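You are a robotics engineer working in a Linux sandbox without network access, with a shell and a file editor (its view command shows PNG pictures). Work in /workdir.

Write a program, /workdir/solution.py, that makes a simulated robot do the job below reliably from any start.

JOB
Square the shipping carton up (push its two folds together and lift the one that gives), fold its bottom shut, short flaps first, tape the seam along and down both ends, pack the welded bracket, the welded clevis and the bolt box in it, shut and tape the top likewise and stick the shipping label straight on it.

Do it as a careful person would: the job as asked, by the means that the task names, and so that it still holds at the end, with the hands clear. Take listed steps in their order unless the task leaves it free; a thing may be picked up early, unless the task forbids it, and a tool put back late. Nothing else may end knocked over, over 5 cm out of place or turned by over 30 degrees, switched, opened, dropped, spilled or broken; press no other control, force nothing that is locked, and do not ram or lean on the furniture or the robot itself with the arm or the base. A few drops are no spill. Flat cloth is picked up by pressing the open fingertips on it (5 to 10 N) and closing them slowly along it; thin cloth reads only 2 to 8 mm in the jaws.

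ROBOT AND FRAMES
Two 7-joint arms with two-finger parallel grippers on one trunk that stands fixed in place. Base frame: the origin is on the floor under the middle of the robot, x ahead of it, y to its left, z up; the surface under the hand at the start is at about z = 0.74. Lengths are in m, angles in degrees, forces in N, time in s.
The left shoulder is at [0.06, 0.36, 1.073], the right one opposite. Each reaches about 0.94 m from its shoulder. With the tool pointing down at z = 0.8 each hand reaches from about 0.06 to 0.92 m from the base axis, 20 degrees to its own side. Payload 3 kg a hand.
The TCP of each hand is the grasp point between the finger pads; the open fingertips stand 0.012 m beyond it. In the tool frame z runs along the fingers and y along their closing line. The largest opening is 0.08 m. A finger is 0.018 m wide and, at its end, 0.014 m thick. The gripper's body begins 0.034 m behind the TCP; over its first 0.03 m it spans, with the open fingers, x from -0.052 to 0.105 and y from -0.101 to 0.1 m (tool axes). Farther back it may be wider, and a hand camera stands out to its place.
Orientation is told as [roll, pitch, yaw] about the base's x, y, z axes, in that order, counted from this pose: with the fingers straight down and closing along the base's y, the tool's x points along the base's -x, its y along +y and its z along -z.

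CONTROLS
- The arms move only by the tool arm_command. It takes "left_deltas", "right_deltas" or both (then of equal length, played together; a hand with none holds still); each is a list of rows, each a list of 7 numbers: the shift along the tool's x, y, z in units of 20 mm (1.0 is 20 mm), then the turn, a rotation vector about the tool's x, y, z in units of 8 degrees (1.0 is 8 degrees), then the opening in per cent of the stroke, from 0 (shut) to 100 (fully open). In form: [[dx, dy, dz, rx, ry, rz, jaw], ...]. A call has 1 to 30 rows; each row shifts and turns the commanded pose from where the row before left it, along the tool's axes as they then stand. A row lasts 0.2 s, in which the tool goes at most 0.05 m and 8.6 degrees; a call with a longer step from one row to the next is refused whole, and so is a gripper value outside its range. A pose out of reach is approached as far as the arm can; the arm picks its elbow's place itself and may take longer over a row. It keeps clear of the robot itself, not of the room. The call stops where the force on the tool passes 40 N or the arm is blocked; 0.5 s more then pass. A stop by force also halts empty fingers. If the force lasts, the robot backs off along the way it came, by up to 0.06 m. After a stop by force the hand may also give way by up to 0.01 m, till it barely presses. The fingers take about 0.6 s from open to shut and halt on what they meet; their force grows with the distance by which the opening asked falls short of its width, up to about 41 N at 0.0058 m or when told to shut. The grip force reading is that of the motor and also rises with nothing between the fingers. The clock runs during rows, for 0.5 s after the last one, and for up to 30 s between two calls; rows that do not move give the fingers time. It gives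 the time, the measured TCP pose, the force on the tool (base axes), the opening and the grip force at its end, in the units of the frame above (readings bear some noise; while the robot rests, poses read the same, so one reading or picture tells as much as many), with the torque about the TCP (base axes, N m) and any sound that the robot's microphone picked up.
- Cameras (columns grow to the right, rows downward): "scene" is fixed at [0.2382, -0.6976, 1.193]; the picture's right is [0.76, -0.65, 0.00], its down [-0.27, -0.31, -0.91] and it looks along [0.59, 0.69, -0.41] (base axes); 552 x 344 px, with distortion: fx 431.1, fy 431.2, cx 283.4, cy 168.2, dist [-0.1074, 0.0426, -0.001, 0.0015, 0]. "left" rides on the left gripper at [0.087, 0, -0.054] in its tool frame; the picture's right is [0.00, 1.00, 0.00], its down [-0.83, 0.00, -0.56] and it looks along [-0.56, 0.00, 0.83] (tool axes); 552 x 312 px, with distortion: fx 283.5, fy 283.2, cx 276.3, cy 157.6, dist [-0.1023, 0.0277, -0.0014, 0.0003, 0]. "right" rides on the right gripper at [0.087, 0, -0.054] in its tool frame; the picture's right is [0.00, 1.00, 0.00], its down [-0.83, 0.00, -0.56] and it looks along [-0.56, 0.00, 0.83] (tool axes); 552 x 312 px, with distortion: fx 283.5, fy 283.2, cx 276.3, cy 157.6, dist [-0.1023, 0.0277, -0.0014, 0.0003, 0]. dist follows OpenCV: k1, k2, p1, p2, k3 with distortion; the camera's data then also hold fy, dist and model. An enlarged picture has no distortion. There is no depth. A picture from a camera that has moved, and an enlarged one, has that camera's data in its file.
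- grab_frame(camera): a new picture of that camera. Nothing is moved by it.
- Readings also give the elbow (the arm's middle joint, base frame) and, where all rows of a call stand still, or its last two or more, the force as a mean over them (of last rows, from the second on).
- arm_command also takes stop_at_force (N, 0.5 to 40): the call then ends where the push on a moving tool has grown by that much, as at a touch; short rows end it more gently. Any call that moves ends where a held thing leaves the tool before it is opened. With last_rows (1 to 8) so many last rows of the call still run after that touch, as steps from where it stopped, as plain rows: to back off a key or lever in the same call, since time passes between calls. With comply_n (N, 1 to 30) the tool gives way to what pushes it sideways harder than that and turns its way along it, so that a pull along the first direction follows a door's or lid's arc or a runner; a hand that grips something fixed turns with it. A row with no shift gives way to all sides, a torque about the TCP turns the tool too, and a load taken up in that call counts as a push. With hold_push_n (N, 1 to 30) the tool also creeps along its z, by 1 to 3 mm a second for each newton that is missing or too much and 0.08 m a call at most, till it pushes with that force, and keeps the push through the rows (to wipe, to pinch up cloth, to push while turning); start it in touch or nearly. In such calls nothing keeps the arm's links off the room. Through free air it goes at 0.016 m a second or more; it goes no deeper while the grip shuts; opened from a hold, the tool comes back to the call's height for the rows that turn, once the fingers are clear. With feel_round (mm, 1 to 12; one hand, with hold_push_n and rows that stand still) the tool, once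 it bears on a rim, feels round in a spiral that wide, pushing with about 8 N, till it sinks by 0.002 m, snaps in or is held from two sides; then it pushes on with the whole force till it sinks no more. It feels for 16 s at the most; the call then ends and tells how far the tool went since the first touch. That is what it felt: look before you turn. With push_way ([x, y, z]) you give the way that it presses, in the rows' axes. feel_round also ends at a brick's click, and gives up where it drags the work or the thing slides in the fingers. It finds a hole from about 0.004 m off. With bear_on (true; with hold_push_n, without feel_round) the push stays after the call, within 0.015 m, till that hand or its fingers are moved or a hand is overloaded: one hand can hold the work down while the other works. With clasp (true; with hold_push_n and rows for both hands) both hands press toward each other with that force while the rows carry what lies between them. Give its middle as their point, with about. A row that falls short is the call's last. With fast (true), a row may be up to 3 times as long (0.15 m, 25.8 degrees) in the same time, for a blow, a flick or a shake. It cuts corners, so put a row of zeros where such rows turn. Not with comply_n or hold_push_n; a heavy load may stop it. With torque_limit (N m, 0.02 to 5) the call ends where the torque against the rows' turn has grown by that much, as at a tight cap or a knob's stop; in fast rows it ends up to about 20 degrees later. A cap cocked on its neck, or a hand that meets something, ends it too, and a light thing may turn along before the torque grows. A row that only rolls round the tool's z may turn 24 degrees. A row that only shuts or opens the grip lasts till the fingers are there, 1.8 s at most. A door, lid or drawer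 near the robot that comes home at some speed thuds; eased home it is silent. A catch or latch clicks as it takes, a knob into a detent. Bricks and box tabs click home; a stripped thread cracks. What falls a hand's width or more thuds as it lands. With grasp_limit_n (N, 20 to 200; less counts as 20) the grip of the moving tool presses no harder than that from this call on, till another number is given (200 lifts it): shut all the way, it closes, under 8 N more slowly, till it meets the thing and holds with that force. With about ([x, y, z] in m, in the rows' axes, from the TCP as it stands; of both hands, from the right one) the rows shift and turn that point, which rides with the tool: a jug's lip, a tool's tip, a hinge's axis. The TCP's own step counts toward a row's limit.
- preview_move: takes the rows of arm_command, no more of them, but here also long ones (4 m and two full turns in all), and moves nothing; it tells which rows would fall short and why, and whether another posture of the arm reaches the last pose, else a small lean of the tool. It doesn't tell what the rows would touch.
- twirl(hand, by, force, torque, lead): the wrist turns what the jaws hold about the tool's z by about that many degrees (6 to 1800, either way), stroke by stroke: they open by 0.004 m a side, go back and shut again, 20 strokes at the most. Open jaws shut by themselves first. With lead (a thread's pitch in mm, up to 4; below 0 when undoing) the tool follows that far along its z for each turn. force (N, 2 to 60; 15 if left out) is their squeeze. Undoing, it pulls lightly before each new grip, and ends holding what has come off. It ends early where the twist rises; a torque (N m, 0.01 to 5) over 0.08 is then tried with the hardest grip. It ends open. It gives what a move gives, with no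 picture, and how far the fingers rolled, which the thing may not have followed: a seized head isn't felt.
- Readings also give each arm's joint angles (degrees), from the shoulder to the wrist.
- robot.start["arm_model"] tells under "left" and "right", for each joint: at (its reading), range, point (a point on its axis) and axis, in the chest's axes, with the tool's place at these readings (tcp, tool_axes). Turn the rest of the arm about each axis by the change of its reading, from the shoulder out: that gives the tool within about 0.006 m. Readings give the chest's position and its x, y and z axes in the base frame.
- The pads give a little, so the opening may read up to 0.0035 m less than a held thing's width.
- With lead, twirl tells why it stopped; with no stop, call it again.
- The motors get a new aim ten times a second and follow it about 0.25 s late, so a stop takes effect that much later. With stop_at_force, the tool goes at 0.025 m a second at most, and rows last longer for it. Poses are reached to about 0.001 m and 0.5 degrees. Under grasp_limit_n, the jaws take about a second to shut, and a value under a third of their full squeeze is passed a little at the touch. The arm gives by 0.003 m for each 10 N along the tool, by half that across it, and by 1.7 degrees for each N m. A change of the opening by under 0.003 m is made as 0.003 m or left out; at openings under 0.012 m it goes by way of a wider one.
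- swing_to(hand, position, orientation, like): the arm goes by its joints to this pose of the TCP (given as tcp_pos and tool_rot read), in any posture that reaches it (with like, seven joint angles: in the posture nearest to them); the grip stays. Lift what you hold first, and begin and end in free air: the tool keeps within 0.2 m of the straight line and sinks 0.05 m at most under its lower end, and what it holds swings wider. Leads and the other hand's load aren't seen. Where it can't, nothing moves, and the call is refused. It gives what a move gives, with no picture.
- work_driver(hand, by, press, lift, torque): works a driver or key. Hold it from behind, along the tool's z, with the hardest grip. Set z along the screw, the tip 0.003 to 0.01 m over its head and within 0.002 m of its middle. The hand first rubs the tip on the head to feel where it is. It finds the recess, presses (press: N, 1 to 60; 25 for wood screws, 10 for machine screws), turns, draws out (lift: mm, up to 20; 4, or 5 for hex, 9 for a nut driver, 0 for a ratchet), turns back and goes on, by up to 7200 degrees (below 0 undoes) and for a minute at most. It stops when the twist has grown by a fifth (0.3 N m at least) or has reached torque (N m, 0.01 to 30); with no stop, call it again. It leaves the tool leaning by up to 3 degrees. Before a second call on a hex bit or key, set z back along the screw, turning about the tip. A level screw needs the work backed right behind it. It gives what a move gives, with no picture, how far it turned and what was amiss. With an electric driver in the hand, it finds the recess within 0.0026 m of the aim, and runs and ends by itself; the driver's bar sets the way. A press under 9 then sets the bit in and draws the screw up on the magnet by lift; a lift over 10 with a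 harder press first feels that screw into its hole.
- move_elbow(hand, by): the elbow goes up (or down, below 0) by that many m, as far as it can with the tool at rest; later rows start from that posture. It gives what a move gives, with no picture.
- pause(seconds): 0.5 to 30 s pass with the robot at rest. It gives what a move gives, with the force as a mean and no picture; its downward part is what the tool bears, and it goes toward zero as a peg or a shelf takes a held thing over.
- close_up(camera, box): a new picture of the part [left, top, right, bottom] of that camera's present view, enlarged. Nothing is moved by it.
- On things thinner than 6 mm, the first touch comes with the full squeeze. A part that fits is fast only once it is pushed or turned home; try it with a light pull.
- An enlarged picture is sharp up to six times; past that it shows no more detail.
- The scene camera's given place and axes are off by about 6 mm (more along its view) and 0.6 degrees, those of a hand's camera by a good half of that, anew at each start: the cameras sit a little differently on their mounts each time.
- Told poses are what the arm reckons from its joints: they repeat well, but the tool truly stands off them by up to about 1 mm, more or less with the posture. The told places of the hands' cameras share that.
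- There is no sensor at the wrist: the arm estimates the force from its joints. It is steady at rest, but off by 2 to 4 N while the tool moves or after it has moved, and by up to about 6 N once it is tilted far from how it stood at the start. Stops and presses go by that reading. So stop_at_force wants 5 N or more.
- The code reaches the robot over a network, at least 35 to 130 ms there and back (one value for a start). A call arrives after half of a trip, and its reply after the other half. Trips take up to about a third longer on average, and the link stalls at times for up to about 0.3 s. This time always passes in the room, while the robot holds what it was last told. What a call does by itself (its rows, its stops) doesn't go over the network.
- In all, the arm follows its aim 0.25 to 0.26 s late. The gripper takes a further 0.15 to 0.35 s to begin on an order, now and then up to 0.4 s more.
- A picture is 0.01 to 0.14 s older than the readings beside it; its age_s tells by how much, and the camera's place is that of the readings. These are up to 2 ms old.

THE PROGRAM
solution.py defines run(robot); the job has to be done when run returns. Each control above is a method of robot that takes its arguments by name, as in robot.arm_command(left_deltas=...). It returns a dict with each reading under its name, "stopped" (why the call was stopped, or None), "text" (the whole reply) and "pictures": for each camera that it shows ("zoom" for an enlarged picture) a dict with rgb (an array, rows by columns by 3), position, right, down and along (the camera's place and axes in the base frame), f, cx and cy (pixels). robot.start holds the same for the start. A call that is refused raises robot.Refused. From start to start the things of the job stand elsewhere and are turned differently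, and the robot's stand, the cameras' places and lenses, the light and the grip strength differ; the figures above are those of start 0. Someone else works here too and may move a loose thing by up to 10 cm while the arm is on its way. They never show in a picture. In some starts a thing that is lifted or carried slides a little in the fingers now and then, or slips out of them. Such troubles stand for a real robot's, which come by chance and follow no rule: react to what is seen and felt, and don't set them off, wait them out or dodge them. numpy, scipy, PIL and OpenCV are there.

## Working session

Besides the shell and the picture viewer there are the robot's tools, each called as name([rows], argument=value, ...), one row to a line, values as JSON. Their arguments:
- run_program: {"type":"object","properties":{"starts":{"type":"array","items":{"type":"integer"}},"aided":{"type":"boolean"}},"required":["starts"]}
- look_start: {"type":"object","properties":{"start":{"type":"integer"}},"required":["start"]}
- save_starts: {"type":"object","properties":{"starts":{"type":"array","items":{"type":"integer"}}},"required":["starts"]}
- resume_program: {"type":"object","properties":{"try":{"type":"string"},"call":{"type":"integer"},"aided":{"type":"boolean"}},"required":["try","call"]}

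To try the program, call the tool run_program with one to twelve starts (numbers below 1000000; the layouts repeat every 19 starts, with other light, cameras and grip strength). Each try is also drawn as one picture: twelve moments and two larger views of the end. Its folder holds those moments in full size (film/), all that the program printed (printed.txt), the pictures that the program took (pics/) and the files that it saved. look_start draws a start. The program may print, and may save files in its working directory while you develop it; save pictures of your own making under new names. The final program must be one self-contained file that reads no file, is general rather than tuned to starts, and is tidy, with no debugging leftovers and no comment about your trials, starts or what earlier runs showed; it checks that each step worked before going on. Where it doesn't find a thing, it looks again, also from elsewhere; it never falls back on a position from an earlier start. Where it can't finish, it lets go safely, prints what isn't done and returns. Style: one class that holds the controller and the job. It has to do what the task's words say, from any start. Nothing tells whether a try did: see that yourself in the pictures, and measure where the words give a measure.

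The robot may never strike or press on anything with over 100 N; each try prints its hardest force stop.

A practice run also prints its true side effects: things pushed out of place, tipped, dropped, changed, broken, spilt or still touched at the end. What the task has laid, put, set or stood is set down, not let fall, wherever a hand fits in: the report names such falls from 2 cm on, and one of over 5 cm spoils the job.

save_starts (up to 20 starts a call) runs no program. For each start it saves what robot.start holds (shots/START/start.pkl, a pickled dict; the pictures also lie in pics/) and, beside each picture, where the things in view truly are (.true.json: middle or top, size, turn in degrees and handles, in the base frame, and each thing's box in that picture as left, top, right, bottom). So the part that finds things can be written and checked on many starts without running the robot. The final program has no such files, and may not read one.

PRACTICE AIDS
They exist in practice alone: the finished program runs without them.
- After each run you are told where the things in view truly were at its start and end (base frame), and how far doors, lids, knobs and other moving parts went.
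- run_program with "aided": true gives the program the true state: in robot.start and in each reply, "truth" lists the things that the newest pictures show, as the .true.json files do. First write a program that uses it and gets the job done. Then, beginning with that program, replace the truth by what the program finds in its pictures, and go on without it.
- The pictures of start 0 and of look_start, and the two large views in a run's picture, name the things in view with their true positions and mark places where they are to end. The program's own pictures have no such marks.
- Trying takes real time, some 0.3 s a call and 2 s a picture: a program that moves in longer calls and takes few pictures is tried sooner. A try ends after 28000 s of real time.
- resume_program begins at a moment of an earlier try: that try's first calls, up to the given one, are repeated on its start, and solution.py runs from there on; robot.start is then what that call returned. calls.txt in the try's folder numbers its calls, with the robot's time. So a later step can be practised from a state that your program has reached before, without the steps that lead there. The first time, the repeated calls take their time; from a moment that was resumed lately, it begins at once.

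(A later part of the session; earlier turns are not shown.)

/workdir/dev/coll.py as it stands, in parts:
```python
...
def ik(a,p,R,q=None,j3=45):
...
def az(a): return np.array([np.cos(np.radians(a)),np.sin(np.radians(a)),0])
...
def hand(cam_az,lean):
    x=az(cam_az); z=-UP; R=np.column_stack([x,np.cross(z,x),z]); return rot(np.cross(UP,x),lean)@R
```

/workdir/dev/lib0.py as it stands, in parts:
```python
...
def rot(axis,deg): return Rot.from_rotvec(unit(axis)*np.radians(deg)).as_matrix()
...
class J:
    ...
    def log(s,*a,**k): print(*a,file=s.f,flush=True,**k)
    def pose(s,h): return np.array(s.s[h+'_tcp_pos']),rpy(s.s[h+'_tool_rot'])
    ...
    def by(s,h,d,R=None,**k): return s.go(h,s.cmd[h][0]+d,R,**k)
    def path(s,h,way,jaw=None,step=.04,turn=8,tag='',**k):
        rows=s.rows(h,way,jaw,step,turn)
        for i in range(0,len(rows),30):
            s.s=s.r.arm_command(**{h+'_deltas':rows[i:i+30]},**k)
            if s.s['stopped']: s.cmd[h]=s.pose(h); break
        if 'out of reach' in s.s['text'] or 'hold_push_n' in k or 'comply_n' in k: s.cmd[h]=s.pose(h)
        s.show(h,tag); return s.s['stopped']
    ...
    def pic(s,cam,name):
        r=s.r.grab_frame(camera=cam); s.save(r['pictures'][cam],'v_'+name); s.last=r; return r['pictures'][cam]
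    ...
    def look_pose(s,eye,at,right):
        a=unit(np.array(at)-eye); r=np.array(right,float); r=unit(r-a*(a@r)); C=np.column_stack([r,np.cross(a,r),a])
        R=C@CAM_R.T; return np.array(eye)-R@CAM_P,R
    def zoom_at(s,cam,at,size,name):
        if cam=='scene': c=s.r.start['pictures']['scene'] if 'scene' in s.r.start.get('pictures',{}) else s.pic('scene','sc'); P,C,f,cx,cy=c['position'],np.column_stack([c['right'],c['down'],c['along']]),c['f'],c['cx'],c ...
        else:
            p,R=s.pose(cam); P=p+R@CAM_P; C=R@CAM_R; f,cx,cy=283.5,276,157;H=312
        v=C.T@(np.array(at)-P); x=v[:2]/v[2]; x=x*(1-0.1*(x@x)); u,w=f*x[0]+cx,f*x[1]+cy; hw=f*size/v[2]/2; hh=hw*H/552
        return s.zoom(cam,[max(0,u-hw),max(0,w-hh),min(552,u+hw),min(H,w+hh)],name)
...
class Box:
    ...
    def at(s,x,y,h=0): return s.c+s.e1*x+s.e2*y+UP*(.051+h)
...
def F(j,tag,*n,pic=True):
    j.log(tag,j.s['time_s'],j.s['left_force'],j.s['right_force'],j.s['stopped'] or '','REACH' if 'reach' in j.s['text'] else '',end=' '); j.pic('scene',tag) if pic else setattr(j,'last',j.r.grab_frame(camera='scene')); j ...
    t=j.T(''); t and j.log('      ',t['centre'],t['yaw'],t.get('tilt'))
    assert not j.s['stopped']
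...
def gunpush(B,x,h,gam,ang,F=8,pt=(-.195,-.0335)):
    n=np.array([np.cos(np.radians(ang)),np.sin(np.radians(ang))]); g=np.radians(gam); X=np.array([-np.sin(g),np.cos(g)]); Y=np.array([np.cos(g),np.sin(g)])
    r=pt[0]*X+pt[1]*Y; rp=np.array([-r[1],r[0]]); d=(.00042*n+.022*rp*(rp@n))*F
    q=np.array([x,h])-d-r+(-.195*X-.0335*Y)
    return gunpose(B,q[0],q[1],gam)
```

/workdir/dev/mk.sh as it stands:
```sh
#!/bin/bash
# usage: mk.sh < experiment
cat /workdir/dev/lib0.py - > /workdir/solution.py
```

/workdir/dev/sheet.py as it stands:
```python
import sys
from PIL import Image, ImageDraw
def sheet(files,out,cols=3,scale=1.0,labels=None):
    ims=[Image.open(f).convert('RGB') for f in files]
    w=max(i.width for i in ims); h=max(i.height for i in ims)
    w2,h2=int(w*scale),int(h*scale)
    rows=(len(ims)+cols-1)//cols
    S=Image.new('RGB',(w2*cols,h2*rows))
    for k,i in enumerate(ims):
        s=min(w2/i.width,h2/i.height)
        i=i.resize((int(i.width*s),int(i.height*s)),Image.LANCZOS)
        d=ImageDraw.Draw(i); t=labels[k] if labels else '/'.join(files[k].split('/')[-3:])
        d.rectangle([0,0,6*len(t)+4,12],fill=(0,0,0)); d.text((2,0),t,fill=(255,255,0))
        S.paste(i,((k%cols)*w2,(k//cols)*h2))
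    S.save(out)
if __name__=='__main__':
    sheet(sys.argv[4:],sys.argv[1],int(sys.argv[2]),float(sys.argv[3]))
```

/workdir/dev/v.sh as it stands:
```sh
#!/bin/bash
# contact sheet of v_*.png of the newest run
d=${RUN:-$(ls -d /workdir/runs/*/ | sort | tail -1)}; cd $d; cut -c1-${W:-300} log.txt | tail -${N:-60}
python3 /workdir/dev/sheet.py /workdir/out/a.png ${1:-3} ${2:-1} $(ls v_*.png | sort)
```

resume_program(try="runs/032_start0", call=145, aided=true)

```text
start 0: the program ran to its end; ended at 206 s after 20 calls; force stops 0; side effects: dp carton back bottom is still touched; dp gun is still touched; picture: runs/034_start0/film.png
truly, at the start (base frame, m): shipping carton middle [0.73, -0.075, 0.742], turned -90.0 degrees; welded bracket middle [0.712, 0.127, 0.759], turned -101.0 degrees; shipping carton inside top [0.685, -0.075, 0.818], turned -90.0 degrees; welded clevis middle [0.706, 0.284, 0.759], turned 32.0 degrees; bolt box middle [0.587, 0.106, 0.756], turned 147.0 degrees; shipping label middle [0.82, 0.14, 0.815], turned -90.0 degrees; shipping carton back bottom flap middle [0.641, -0.225, 0.751], turned to 0.0 degrees (shut 90.0, open 0.0); shipping carton right bottom flap middle [0.645, -0.26, 0.744], turned to -0.0 degrees (shut 90.0, open 0.0); shipping carton back wall middle [0.73, -0.225, 0.751], turned to 178.0 degrees (shut 90.0, open 0.0); shipping carton right wall middle [0.73, -0.26, 0.744], turned to 2.0 degrees (shut 90.0, open 0.0); shipping carton front bottom flap middle [0.641, -0.075, 0.742], turned to 0.0 degrees (shut 90.0, open 0.0); shipping carton left bottom flap middle [0.645, -0.04, 0.748], turned to 0.0 degrees (shut 90.0, open 0.0); shipping carton back top flap middle [0.819, -0.225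, 0.751], turned to 0.0 degrees (shut 90.0, open 0.0); shipping carton right top flap middle [0.815, -0.26, 0.744], turned to -0.0 degrees (shut 90.0, open 0.0); label feeder middle [0.846, 0.14, 0.777], turned -90.0 degrees; shipping carton left wall middle [0.73, -0.04, 0.748], turned to 2.0 degrees (shut 90.0, open 0.0)
truly, at the end (base frame, m): shipping carton middle [0.62, -0.247, 0.866], turned -20.0 degrees; shipping carton inside top [0.647, -0.175, 0.911], turned -20.0 degrees; bolt box middle [0.58, 0.118, 0.756], turned 147.0 degrees; shipping label middle [0.82, 0.14, 0.815], turned -90.0 degrees; shipping carton back bottom flap middle [0.66, -0.138, 0.917], turned to 90.3 degrees (shut 90.0, open 0.0); shipping carton back wall middle [0.673, -0.102, 0.866], turned to 89.8 degrees (shut 90.0, open 0.0); red tape gun middle [0.465, -0.109, 0.99], turned -20.0 degrees; shipping carton front bottom flap middle [0.634, -0.211, 0.917], turned to 90.3 degrees (shut 90.0, open 0.0); shipping carton left bottom flap middle [0.578, -0.149, 0.913], turned to 90.0 degrees (shut 90.0, open 0.0); shipping carton right wall middle [0.752, -0.214, 0.866], turned to 90.2 degrees (shut 90.0, open 0.0); shipping carton left wall middle [0.542, -0.135, 0.866], turned to 90.2 degrees (shut 90.0, open 0.0); shipping carton right top flap middle [0.751, -0.214, 0.781], turned to 0.0 degrees (shut 90.0, open 0.0); shipping carton left top flap middle [0.542, -0.136, 0.781], turned to 0.0 degrees (shut 90.0, open 0.0); shipping carton front top flap middle [0.62, -0.246, 0.778], turned to 0.7 degrees (shut 90.0, open 0.0); label feeder middle [0.846, 0.14, 0.777], turned -90.0 degrees; leaflet middle [1.099, -0.17, 0.873], turned -90.0 degrees
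truly, parts that move: shipping carton back bottom flap turns from 90 (shut) to 0 (open) degrees: 0 at the start, 0 to 90.3 on the way, 90.3 at the end; shipping carton right bottom flap turns from 90 (shut) to 0 (open) degrees: -0 at the start, -0 to -0 on the way, -0 at the end; shipping carton back wall turns from 90 (shut) to 0 (open) degrees: 178 at the start, 89.8 to 178 on the way, 89.8 at the end; shipping carton right wall turns from 90 (shut) to 0 (open) degrees: 2 at the start, 2 to 90.2 on the way, 90.2 at the end; shipping carton front bottom flap turns from 90 (shut) to 0 (open) degrees: 0 at the start, 0 to 90.3 on the way, 90.3 at the end; shipping carton left bottom flap turns from 90 (shut) to 0 (open) degrees: 0 at the start, 0 to 90 on the way, 90 at the end; shipping carton back top flap turns from 90 (shut) to 0 (open) degrees: 0 at the start, 0 to 0 on the way, 0 at the end; shipping carton right top flap turns from 90 (shut) to 0 (open) degrees: -0 at the start, -0 to -0 on the way, 0 at the end
```

```bash
cd /workdir; dev/v.sh 3 0.8
```

```text
top 188.3 at -50.1 12.2 F -0.4 6.8 T 0.10 L [-8.1, 3.5, 19.9] ['heard: rip'] [-22.  -2.  26. 135. 107.  74.  35.]
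top 191.3 at -109.1 12.0 F -0.4 5.3 T 0.01 L [-8.2, 3.6, 20.1] ['heard: rip, rip'] [-18. -17.  27. 150. 115.  76.  24.]
edge 194.4 at -128.0 8.5 F 0.4 -1.8 T 0.40 L [-8.3, 3.5, 20.4] [] [-15. -27.  31. 161. 123.  77.   8.]
edge 196.9 at -133.3 -5.7 F -0.6 -2.2 T 0.59 L [-8.3, 3.3, 20.3] [] [-12. -29.  34. 167. 130.  78.  -9.]
edge 198.2 at -132.9 -19.5 F 0.1 -1.4 T 0.42 L [-8.5, 3.9, 20.9] [] [-14. -26.  36. 167. 131.  79. -12.]
in 199.2 at -128.5 -19.3 F -1.1 -2.8 T 0.45 L [-8.3, 3.3, 20.9] [] [-14. -25.  36. 167. 130.  79. -12.]
in 199.9 at -127.9 -21.3 F -4.3 -1.9 T 0.98 L [-7.7, 3.1, 20.5] ['heard: rip'] [-15. -24.  36. 166. 130.  79. -12.]
in 200.7 at -126.1 -21.5 F -7.2 1.8 T 1.20 L [-4.9, 1.8, 20.1] [] [-15. -24.  36. 166. 129.  79. -11.]
in 201.4 at -124.5 -23.2 F -7.5 -0.8 T 1.46 L [-4.5, 2.1, 20.2] [] [-15. -23.  35. 165. 129.  79. -11.]
down 202.4 at -124.5 -27.1 F -5.9 -1.8 T 1.50 L [-4.6, 2.0, 20.3] [] [-16. -22.  36. 165. 129.  79. -12.]
down 203.2 at -124.5 -32.3 F -5.3 -2.2 T 1.27 L [-4.5, 1.9, 20.1] [] [-16. -21.  36. 165. 129.  80. -14.]
down 204.2 at -123.9 -41.8 F -7.4 -0.6 T 1.38 L [-4.6, 1.9, 19.8] ['heard: rip'] [-16. -19.  36. 165. 128.  80. -16.]
down 205.1 at -123.9 -51.6 F -7.0 0.2 T 1.21 L [-4.3, 2.1, 20.0] [] [-17. -16.  36. 165. 128.  80. -18.]
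down 206.1 at -123.5 -61.6 F -5.6 -1.3 T 1.21 L [-4.5, 2.4, 20.2] [] [-17. -14.  36. 165. 128.  80. -21.]
```

View /workdir/out/a.png

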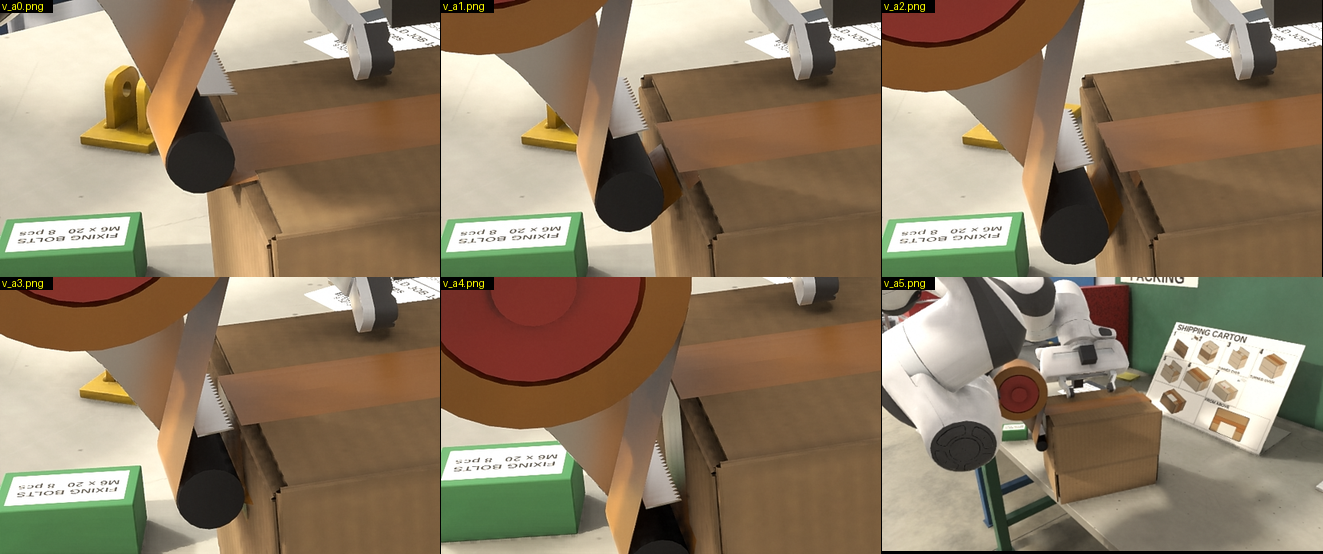

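```bash
cd /workdir; tail -1 runs/034_start0/calls.txt
dev/mk.sh <<'E'
def run(robot):
    j=J(robot); show=j.show; j.show=lambda *a:None
    B=Box([.645,-.177],-20,.866); B.c[2]-=.0015
    def go(W,tag='',**k):
        j.path('right',W,step=.008,**k); f=np.array(j.s['right_force']); p,R=j.pose('right'); r=p+R@[-.195,-.0335,0]-B.at(0,0,.002)
        j.log(tag,j.s['time_s'],'at %.1f %.1f'%(r@B.e1*1e3,r[2]*1e3),'F %.1f %.1f'%(f@B.e1,f[2]),'T %.2f'%(np.array(j.s['right_ft_torque'])@B.e2),'L',j.s['left_force'],[l for l in j.s['text'].split('\n') if 'heard' in l or 'stop' in l or 'reach' in l],np.round(j.s['right_joint angles']))
    G=lambda *a,**k:gunpush(B,*a,**k)
    j.cmd['right']=G(-.118,-.06,48,90,0)
    for g in(41,33,25,15):
        go([G(-.1135,-.035,g,180,6,pt=(-.1845,-.0085))],'cut%d'%g); j.zoom_at('scene',B.at(-.11,0,-.03),.2,'d%02d'%(60-g))
    go([G(-.16,-.06,25,180,0)],'away'); j.zoom_at('scene',B.at(-.11,0,-.02),.22,'e1')
    go([G(-.17,.05,0,180,0)],'away'); go([G(-.05,.08,0,180,0,)],'away'); j.by('right',-B.e2*.2)
    j.by('left',[0,0,.08])
    j.go('left',*j.look_pose(B.at(-.27,.05,.1),B.at(-.11,0,-.03),B.e2)); j.pic('left','f0'); j.zoom_at('left',B.at(-.11,0,-.02),.16,'f1')
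    j.go('left',*j.look_pose(B.at(0,.08,.25),B.at(0,0,0),B.e1)); j.pic('left','f2'); F(j,'f3')
E
```

```text
165 206.3 s grab_frame
```

resume_program(try="runs/034_start0", call=165, aided=true)

```text
start 0: the program ran to its end; ended at 233 s after 20 calls; force stops 0; side effects: dp gun is still touched; picture: runs/035_start0/film.png
truly, at the start (base frame, m): shipping carton middle [0.73, -0.075, 0.742], turned -90.0 degrees; welded bracket middle [0.712, 0.127, 0.759], turned -101.0 degrees; shipping carton inside top [0.685, -0.075, 0.818], turned -90.0 degrees; welded clevis middle [0.706, 0.284, 0.759], turned 32.0 degrees; bolt box middle [0.587, 0.106, 0.756], turned 147.0 degrees; shipping label middle [0.82, 0.14, 0.815], turned -90.0 degrees; shipping carton back bottom flap middle [0.641, -0.225, 0.751], turned to 0.0 degrees (shut 90.0, open 0.0); shipping carton right bottom flap middle [0.645, -0.26, 0.744], turned to -0.0 degrees (shut 90.0, open 0.0); shipping carton back wall middle [0.73, -0.225, 0.751], turned to 178.0 degrees (shut 90.0, open 0.0); shipping carton right wall middle [0.73, -0.26, 0.744], turned to 2.0 degrees (shut 90.0, open 0.0); shipping carton front bottom flap middle [0.641, -0.075, 0.742], turned to 0.0 degrees (shut 90.0, open 0.0); shipping carton left bottom flap middle [0.645, -0.04, 0.748], turned to 0.0 degrees (shut 90.0, open 0.0); shipping carton back top flap middle [0.819, -0.225, 0.751], turned to 0.0 degrees (shut 90.0, open 0.0); shipping carton right top flap middle [0.815, -0.26, 0.744], turned to -0.0 degrees (shut 90.0, open 0.0); label feeder middle [0.846, 0.14, 0.777], turned -90.0 degrees; shipping carton left wall middle [0.73, -0.04, 0.748], turned to 2.0 degrees (shut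 90.0, open 0.0)
truly, at the end (base frame, m): shipping carton middle [0.62, -0.247, 0.866], turned -20.0 degrees; shipping carton inside top [0.647, -0.175, 0.911], turned -20.0 degrees; welded clevis middle [0.706, 0.284, 0.759], turned 32.0 degrees; bolt box middle [0.58, 0.118, 0.756], turned 147.0 degrees; shipping label middle [0.82, 0.14, 0.815], turned -90.0 degrees; red tape gun middle [0.578, -0.368, 1.141], turned -125.0 degrees; shipping carton back bottom flap middle [0.66, -0.138, 0.917], turned to 90.3 degrees (shut 90.0, open 0.0); shipping carton left bottom flap middle [0.578, -0.149, 0.913], turned to 90.0 degrees (shut 90.0, open 0.0); shipping carton front bottom flap middle [0.633, -0.211, 0.917], turned to 90.2 degrees (shut 90.0, open 0.0); shipping carton right bottom flap middle [0.716, -0.2, 0.913], turned to 90.0 degrees (shut 90.0, open 0.0); shipping carton back wall middle [0.673, -0.102, 0.866], turned to 89.8 degrees (shut 90.0, open 0.0); shipping carton left wall middle [0.542, -0.135, 0.866], turned to 90.2 degrees (shut 90.0, open 0.0); shipping carton right wall middle [0.751, -0.213, 0.866], turned to 90.2 degrees (shut 90.0, open 0.0); shipping carton left top flap middle [0.542, -0.135, 0.782], turned to 0.0 degrees (shut 90.0, open 0.0); shipping carton front top flap middle [0.62, -0.246, 0.778], turned to 0.7 degrees (shut 90.0, open 0.0); shipping carton right top flap middle [0.751, -0.213, 0.782], turned to 0.0 degrees (shut 90.0, open 0.0)
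truly, parts that move: shipping carton back bottom flap turns from 90 (shut) to 0 (open) degrees: 0 at the start, 0 to 90.3 on the way, 90.3 at the end; shipping carton right bottom flap turns from 90 (shut) to 0 (open) degrees: -0 at the start, -0 to 90 on the way, 90 at the end; shipping carton back wall turns from 90 (shut) to 0 (open) degrees: 178 at the start, 89.8 to 178 on the way, 89.8 at the end; shipping carton right wall turns from 90 (shut) to 0 (open) degrees: 2 at the start, 2 to 90.2 on the way, 90.2 at the end; shipping carton front bottom flap turns from 90 (shut) to 0 (open) degrees: 0 at the start, 0 to 90.3 on the way, 90.2 at the end; shipping carton left bottom flap turns from 90 (shut) to 0 (open) degrees: 0 at the start, 0 to 90 on the way, 90 at the end; shipping carton back top flap turns from 90 (shut) to 0 (open) degrees: 0 at the start, 0 to 1.4 on the way, 1.4 at the end; shipping carton right top flap turns from 90 (shut) to 0 (open) degrees: -0 at the start, -0 to -0 on the way, 0 at the end
```

```bash
cd /workdir; dev/v.sh 3 0.8
```

```text
cut41 207.7 at -124.5 -58.7 F -5.4 -2.0 T 1.38 L [-4.3, 1.8, 20.2] ['heard: snap'] [-18. -15.  35. 162. 125.  79. -11.]
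cut33 209.5 at -128.4 -54.5 F -7.7 1.7 T 1.07 L [-3.7, 1.3, 19.5] [] [-18. -14.  33. 160. 123.  78.  -0.]
cut25 211.1 at -133.9 -51.1 F -13.2 7.6 T 1.48 L [-3.0, 1.8, 19.6] [] [-19. -13.  31. 156. 120.  78.  10.]
cut15 212.9 at -135.1 -45.5 F -11.8 11.8 T 1.49 L [-3.1, 1.0, 19.4] [] [-20.  -9.  30. 151. 116.  77.  21.]
away 215.5 at -159.9 -58.4 F -1.6 -2.0 T 0.37 L [-3.6, 1.5, 19.4] [] [-19. -17.  34. 161. 124.  79.   8.]
away 219.9 at -169.4 51.4 F -0.5 -1.8 T 0.37 L [-4.1, 1.8, 20.1] [] [-19. -21.  27. 148. 114.  75.  50.]
away 223.7 at -49.0 82.1 F -0.5 -0.9 T 0.33 L [-4.6, 2.2, 20.7] [] [-22.  -3.  24. 127. 104.  73.  54.]
f3 232.6 [1.5, 1.6, -0.2] [-1.4, -2.8, -2.0]  REACH back bottom flap 90.3; left bottom flap 90.0; front bottom flap 90.2; right bottom flap 90.0; 
       [0.62, -0.247, 0.866] -20.0 90
```

View /workdir/out/a.png

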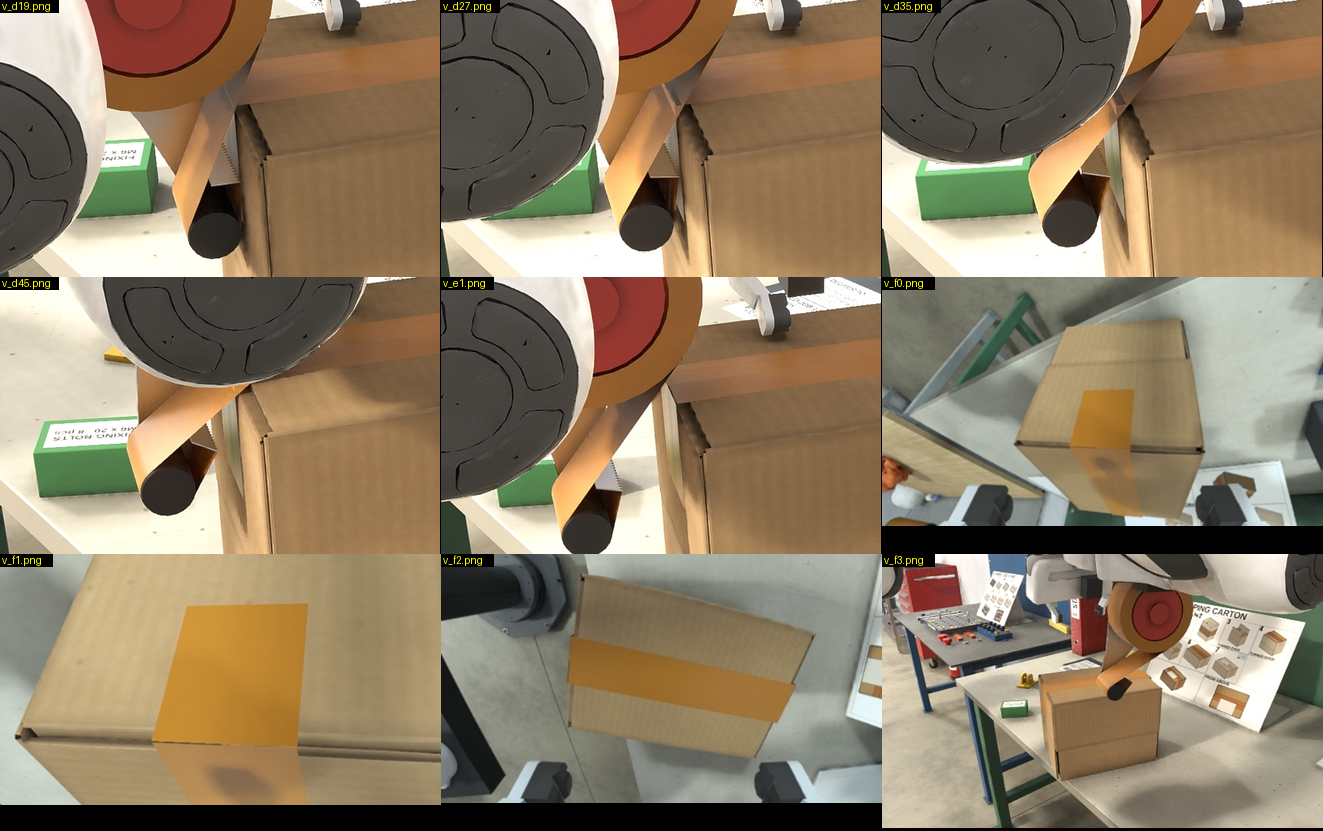

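```bash
cd /workdir
cat > /tmp/t.py <<'E'
from coll import *
def clasp(c,a,half,ang,beta,sg):
    n=az(a+90)*sg; R=rot(az(a+90),ang)@hand(a+90*sg,90-beta); return c+n*(half+.015),R
for yc in(-.16,-.21):
  for a in(-10,-20):
    for beta in(30,42):
        print('yc',yc,'a',a,'beta',beta)
        for arm,sg in((L,1),(Rr,-1)):
            out=[]
            q0,e=ik(arm,*clasp(np.array([.655,yc,.86]),a,.075,0,beta,sg))
            for angs in((-20,-35,-50,-65,-80),(15,30,45,60)):
                q=q0; o=[]
                for ang in angs:
                    q,e=ik(arm,*clasp(np.array([.655,yc,.86]),a,.075,ang,beta,sg),q); d=np.degrees(q)
                    o.append('%d:%s%d/%d/%d'%(ang,'X' if e>.002 else '',d[3],d[5],d[6]))
                out+=o[::-1] if angs[0]<0 else o
            print('   ',*out)
E
PYTHONPATH=$PYTHONPATH:/workdir/dev python3 /tmp/t.py
```

```text
yc -0.16 a -10 beta 30
    -80:X104/-6/-171 -65:X104/-5/-165 -50:96/9/-195 -35:95/19/-169 -20:94/25/-141 15:80/49/-95 30:71/61/-79 45:60/73/-65 60:44/86/-51
    -80:X130/77/-207 -65:X128/61/-207 -50:X126/46/-207 -35:125/34/-192 -20:123/33/-165 15:115/47/-114 30:110/56/-96 45:104/65/-81 60:98/73/-67
yc -0.16 a -10 beta 42
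    -80:X96/-31/-119 -65:101/-26/-108 -50:105/-15/-121 -35:103/-2/-133 -20:98/13/-117 15:78/51/-82 30:63/68/-70 45:39/88/-58 60:X39/94/-45
    -80:X136/81/-207 -65:X132/59/-207 -50:X129/42/-207 -35:125/26/-195 -20:125/19/-159 15:115/44/-102 30:108/57/-86 45:99/69/-73 60:90/81/-61
yc -0.16 a -20 beta 30
    -80:X96/11/-198 -65:94/14/-190 -50:90/25/-181 -35:88/32/-158 -20:83/39/-135 15:62/66/-92 30:42/82/-77 45:X35/91/-61 60:X35/96/-48
    -80:X138/83/-207 -65:X135/65/-207 -50:X132/51/-207 -35:129/38/-201 -20:128/32/-177 15:123/40/-121 30:119/48/-103 45:114/55/-87 60:110/63/-72
yc -0.16 a -20 beta 42
    -80:X100/-7/-164 -65:101/-6/-154 -50:98/1/-163 -35:94/15/-146 -20:89/28/-121 15:59/67/-85 30:X32/89/-71 45:X32/97/-60 60:X32/104/-47
    -80:X140/-31/-166 -65:X142/-31/-147 -50:X141/-31/-121 -35:141/-26/-111 -20:131/-10/-158 15:123/36/-106 30:117/47/-90 45:110/59/-76 60:103/69/-64
yc -0.21 a -10 beta 30
    -80:X98/-8/-165 -65:X97/-6/-164 -50:89/9/-196 -35:88/17/-166 -20:87/23/-137 15:73/49/-91 30:62/61/-76 45:48/75/-62 60:X20/91/-44
    -80:X129/74/-207 -65:X128/59/-207 -50:X126/42/-207 -35:125/34/-187 -20:123/36/-163 15:114/51/-113 30:108/60/-96 45:102/69/-81 60:95/77/-66
yc -0.21 a -10 beta 42
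    -80:X88/-31/-117 -65:93/-27/-106 -50:98/-15/-116 -35:96/-2/-126 -20:92/13/-110 15:69/51/-78 30:52/70/-67 45:X17/93/-53 60:X17/100/-42
    -80:X135/78/-207 -65:X132/58/-207 -50:X129/41/-207 -35:126/25/-192 -20:126/23/-157 15:114/48/-103 30:106/61/-87 45:97/73/-74 60:87/86/-61
yc -0.21 a -20 beta 30
    -80:X89/10/-200 -65:87/14/-194 -50:83/25/-179 -35:81/30/-155 -20:76/38/-131 15:50/67/-89 30:X19/88/-71 45:X19/94/-58 60:X19/99/-44
    -80:X137/81/-207 -65:X135/64/-207 -50:X132/51/-207 -35:130/38/-198 -20:128/33/-173 15:122/44/-119 30:118/51/-101 45:113/59/-85 60:108/67/-71
yc -0.21 a -20 beta 42
    -80:X93/-9/-158 -65:94/-7/-152 -50:91/1/-162 -35:87/14/-141 -20:81/28/-116 15:44/71/-81 30:X24/89/-68 45:X24/96/-57 60:X24/102/-45
    -80:X142/85/-207 -65:X138/60/-207 -50:X134/44/-207 -35:130/28/-201 -20:129/21/-170 15:122/39/-106 30:116/51/-90 45:108/63/-76 60:100/74/-64
```

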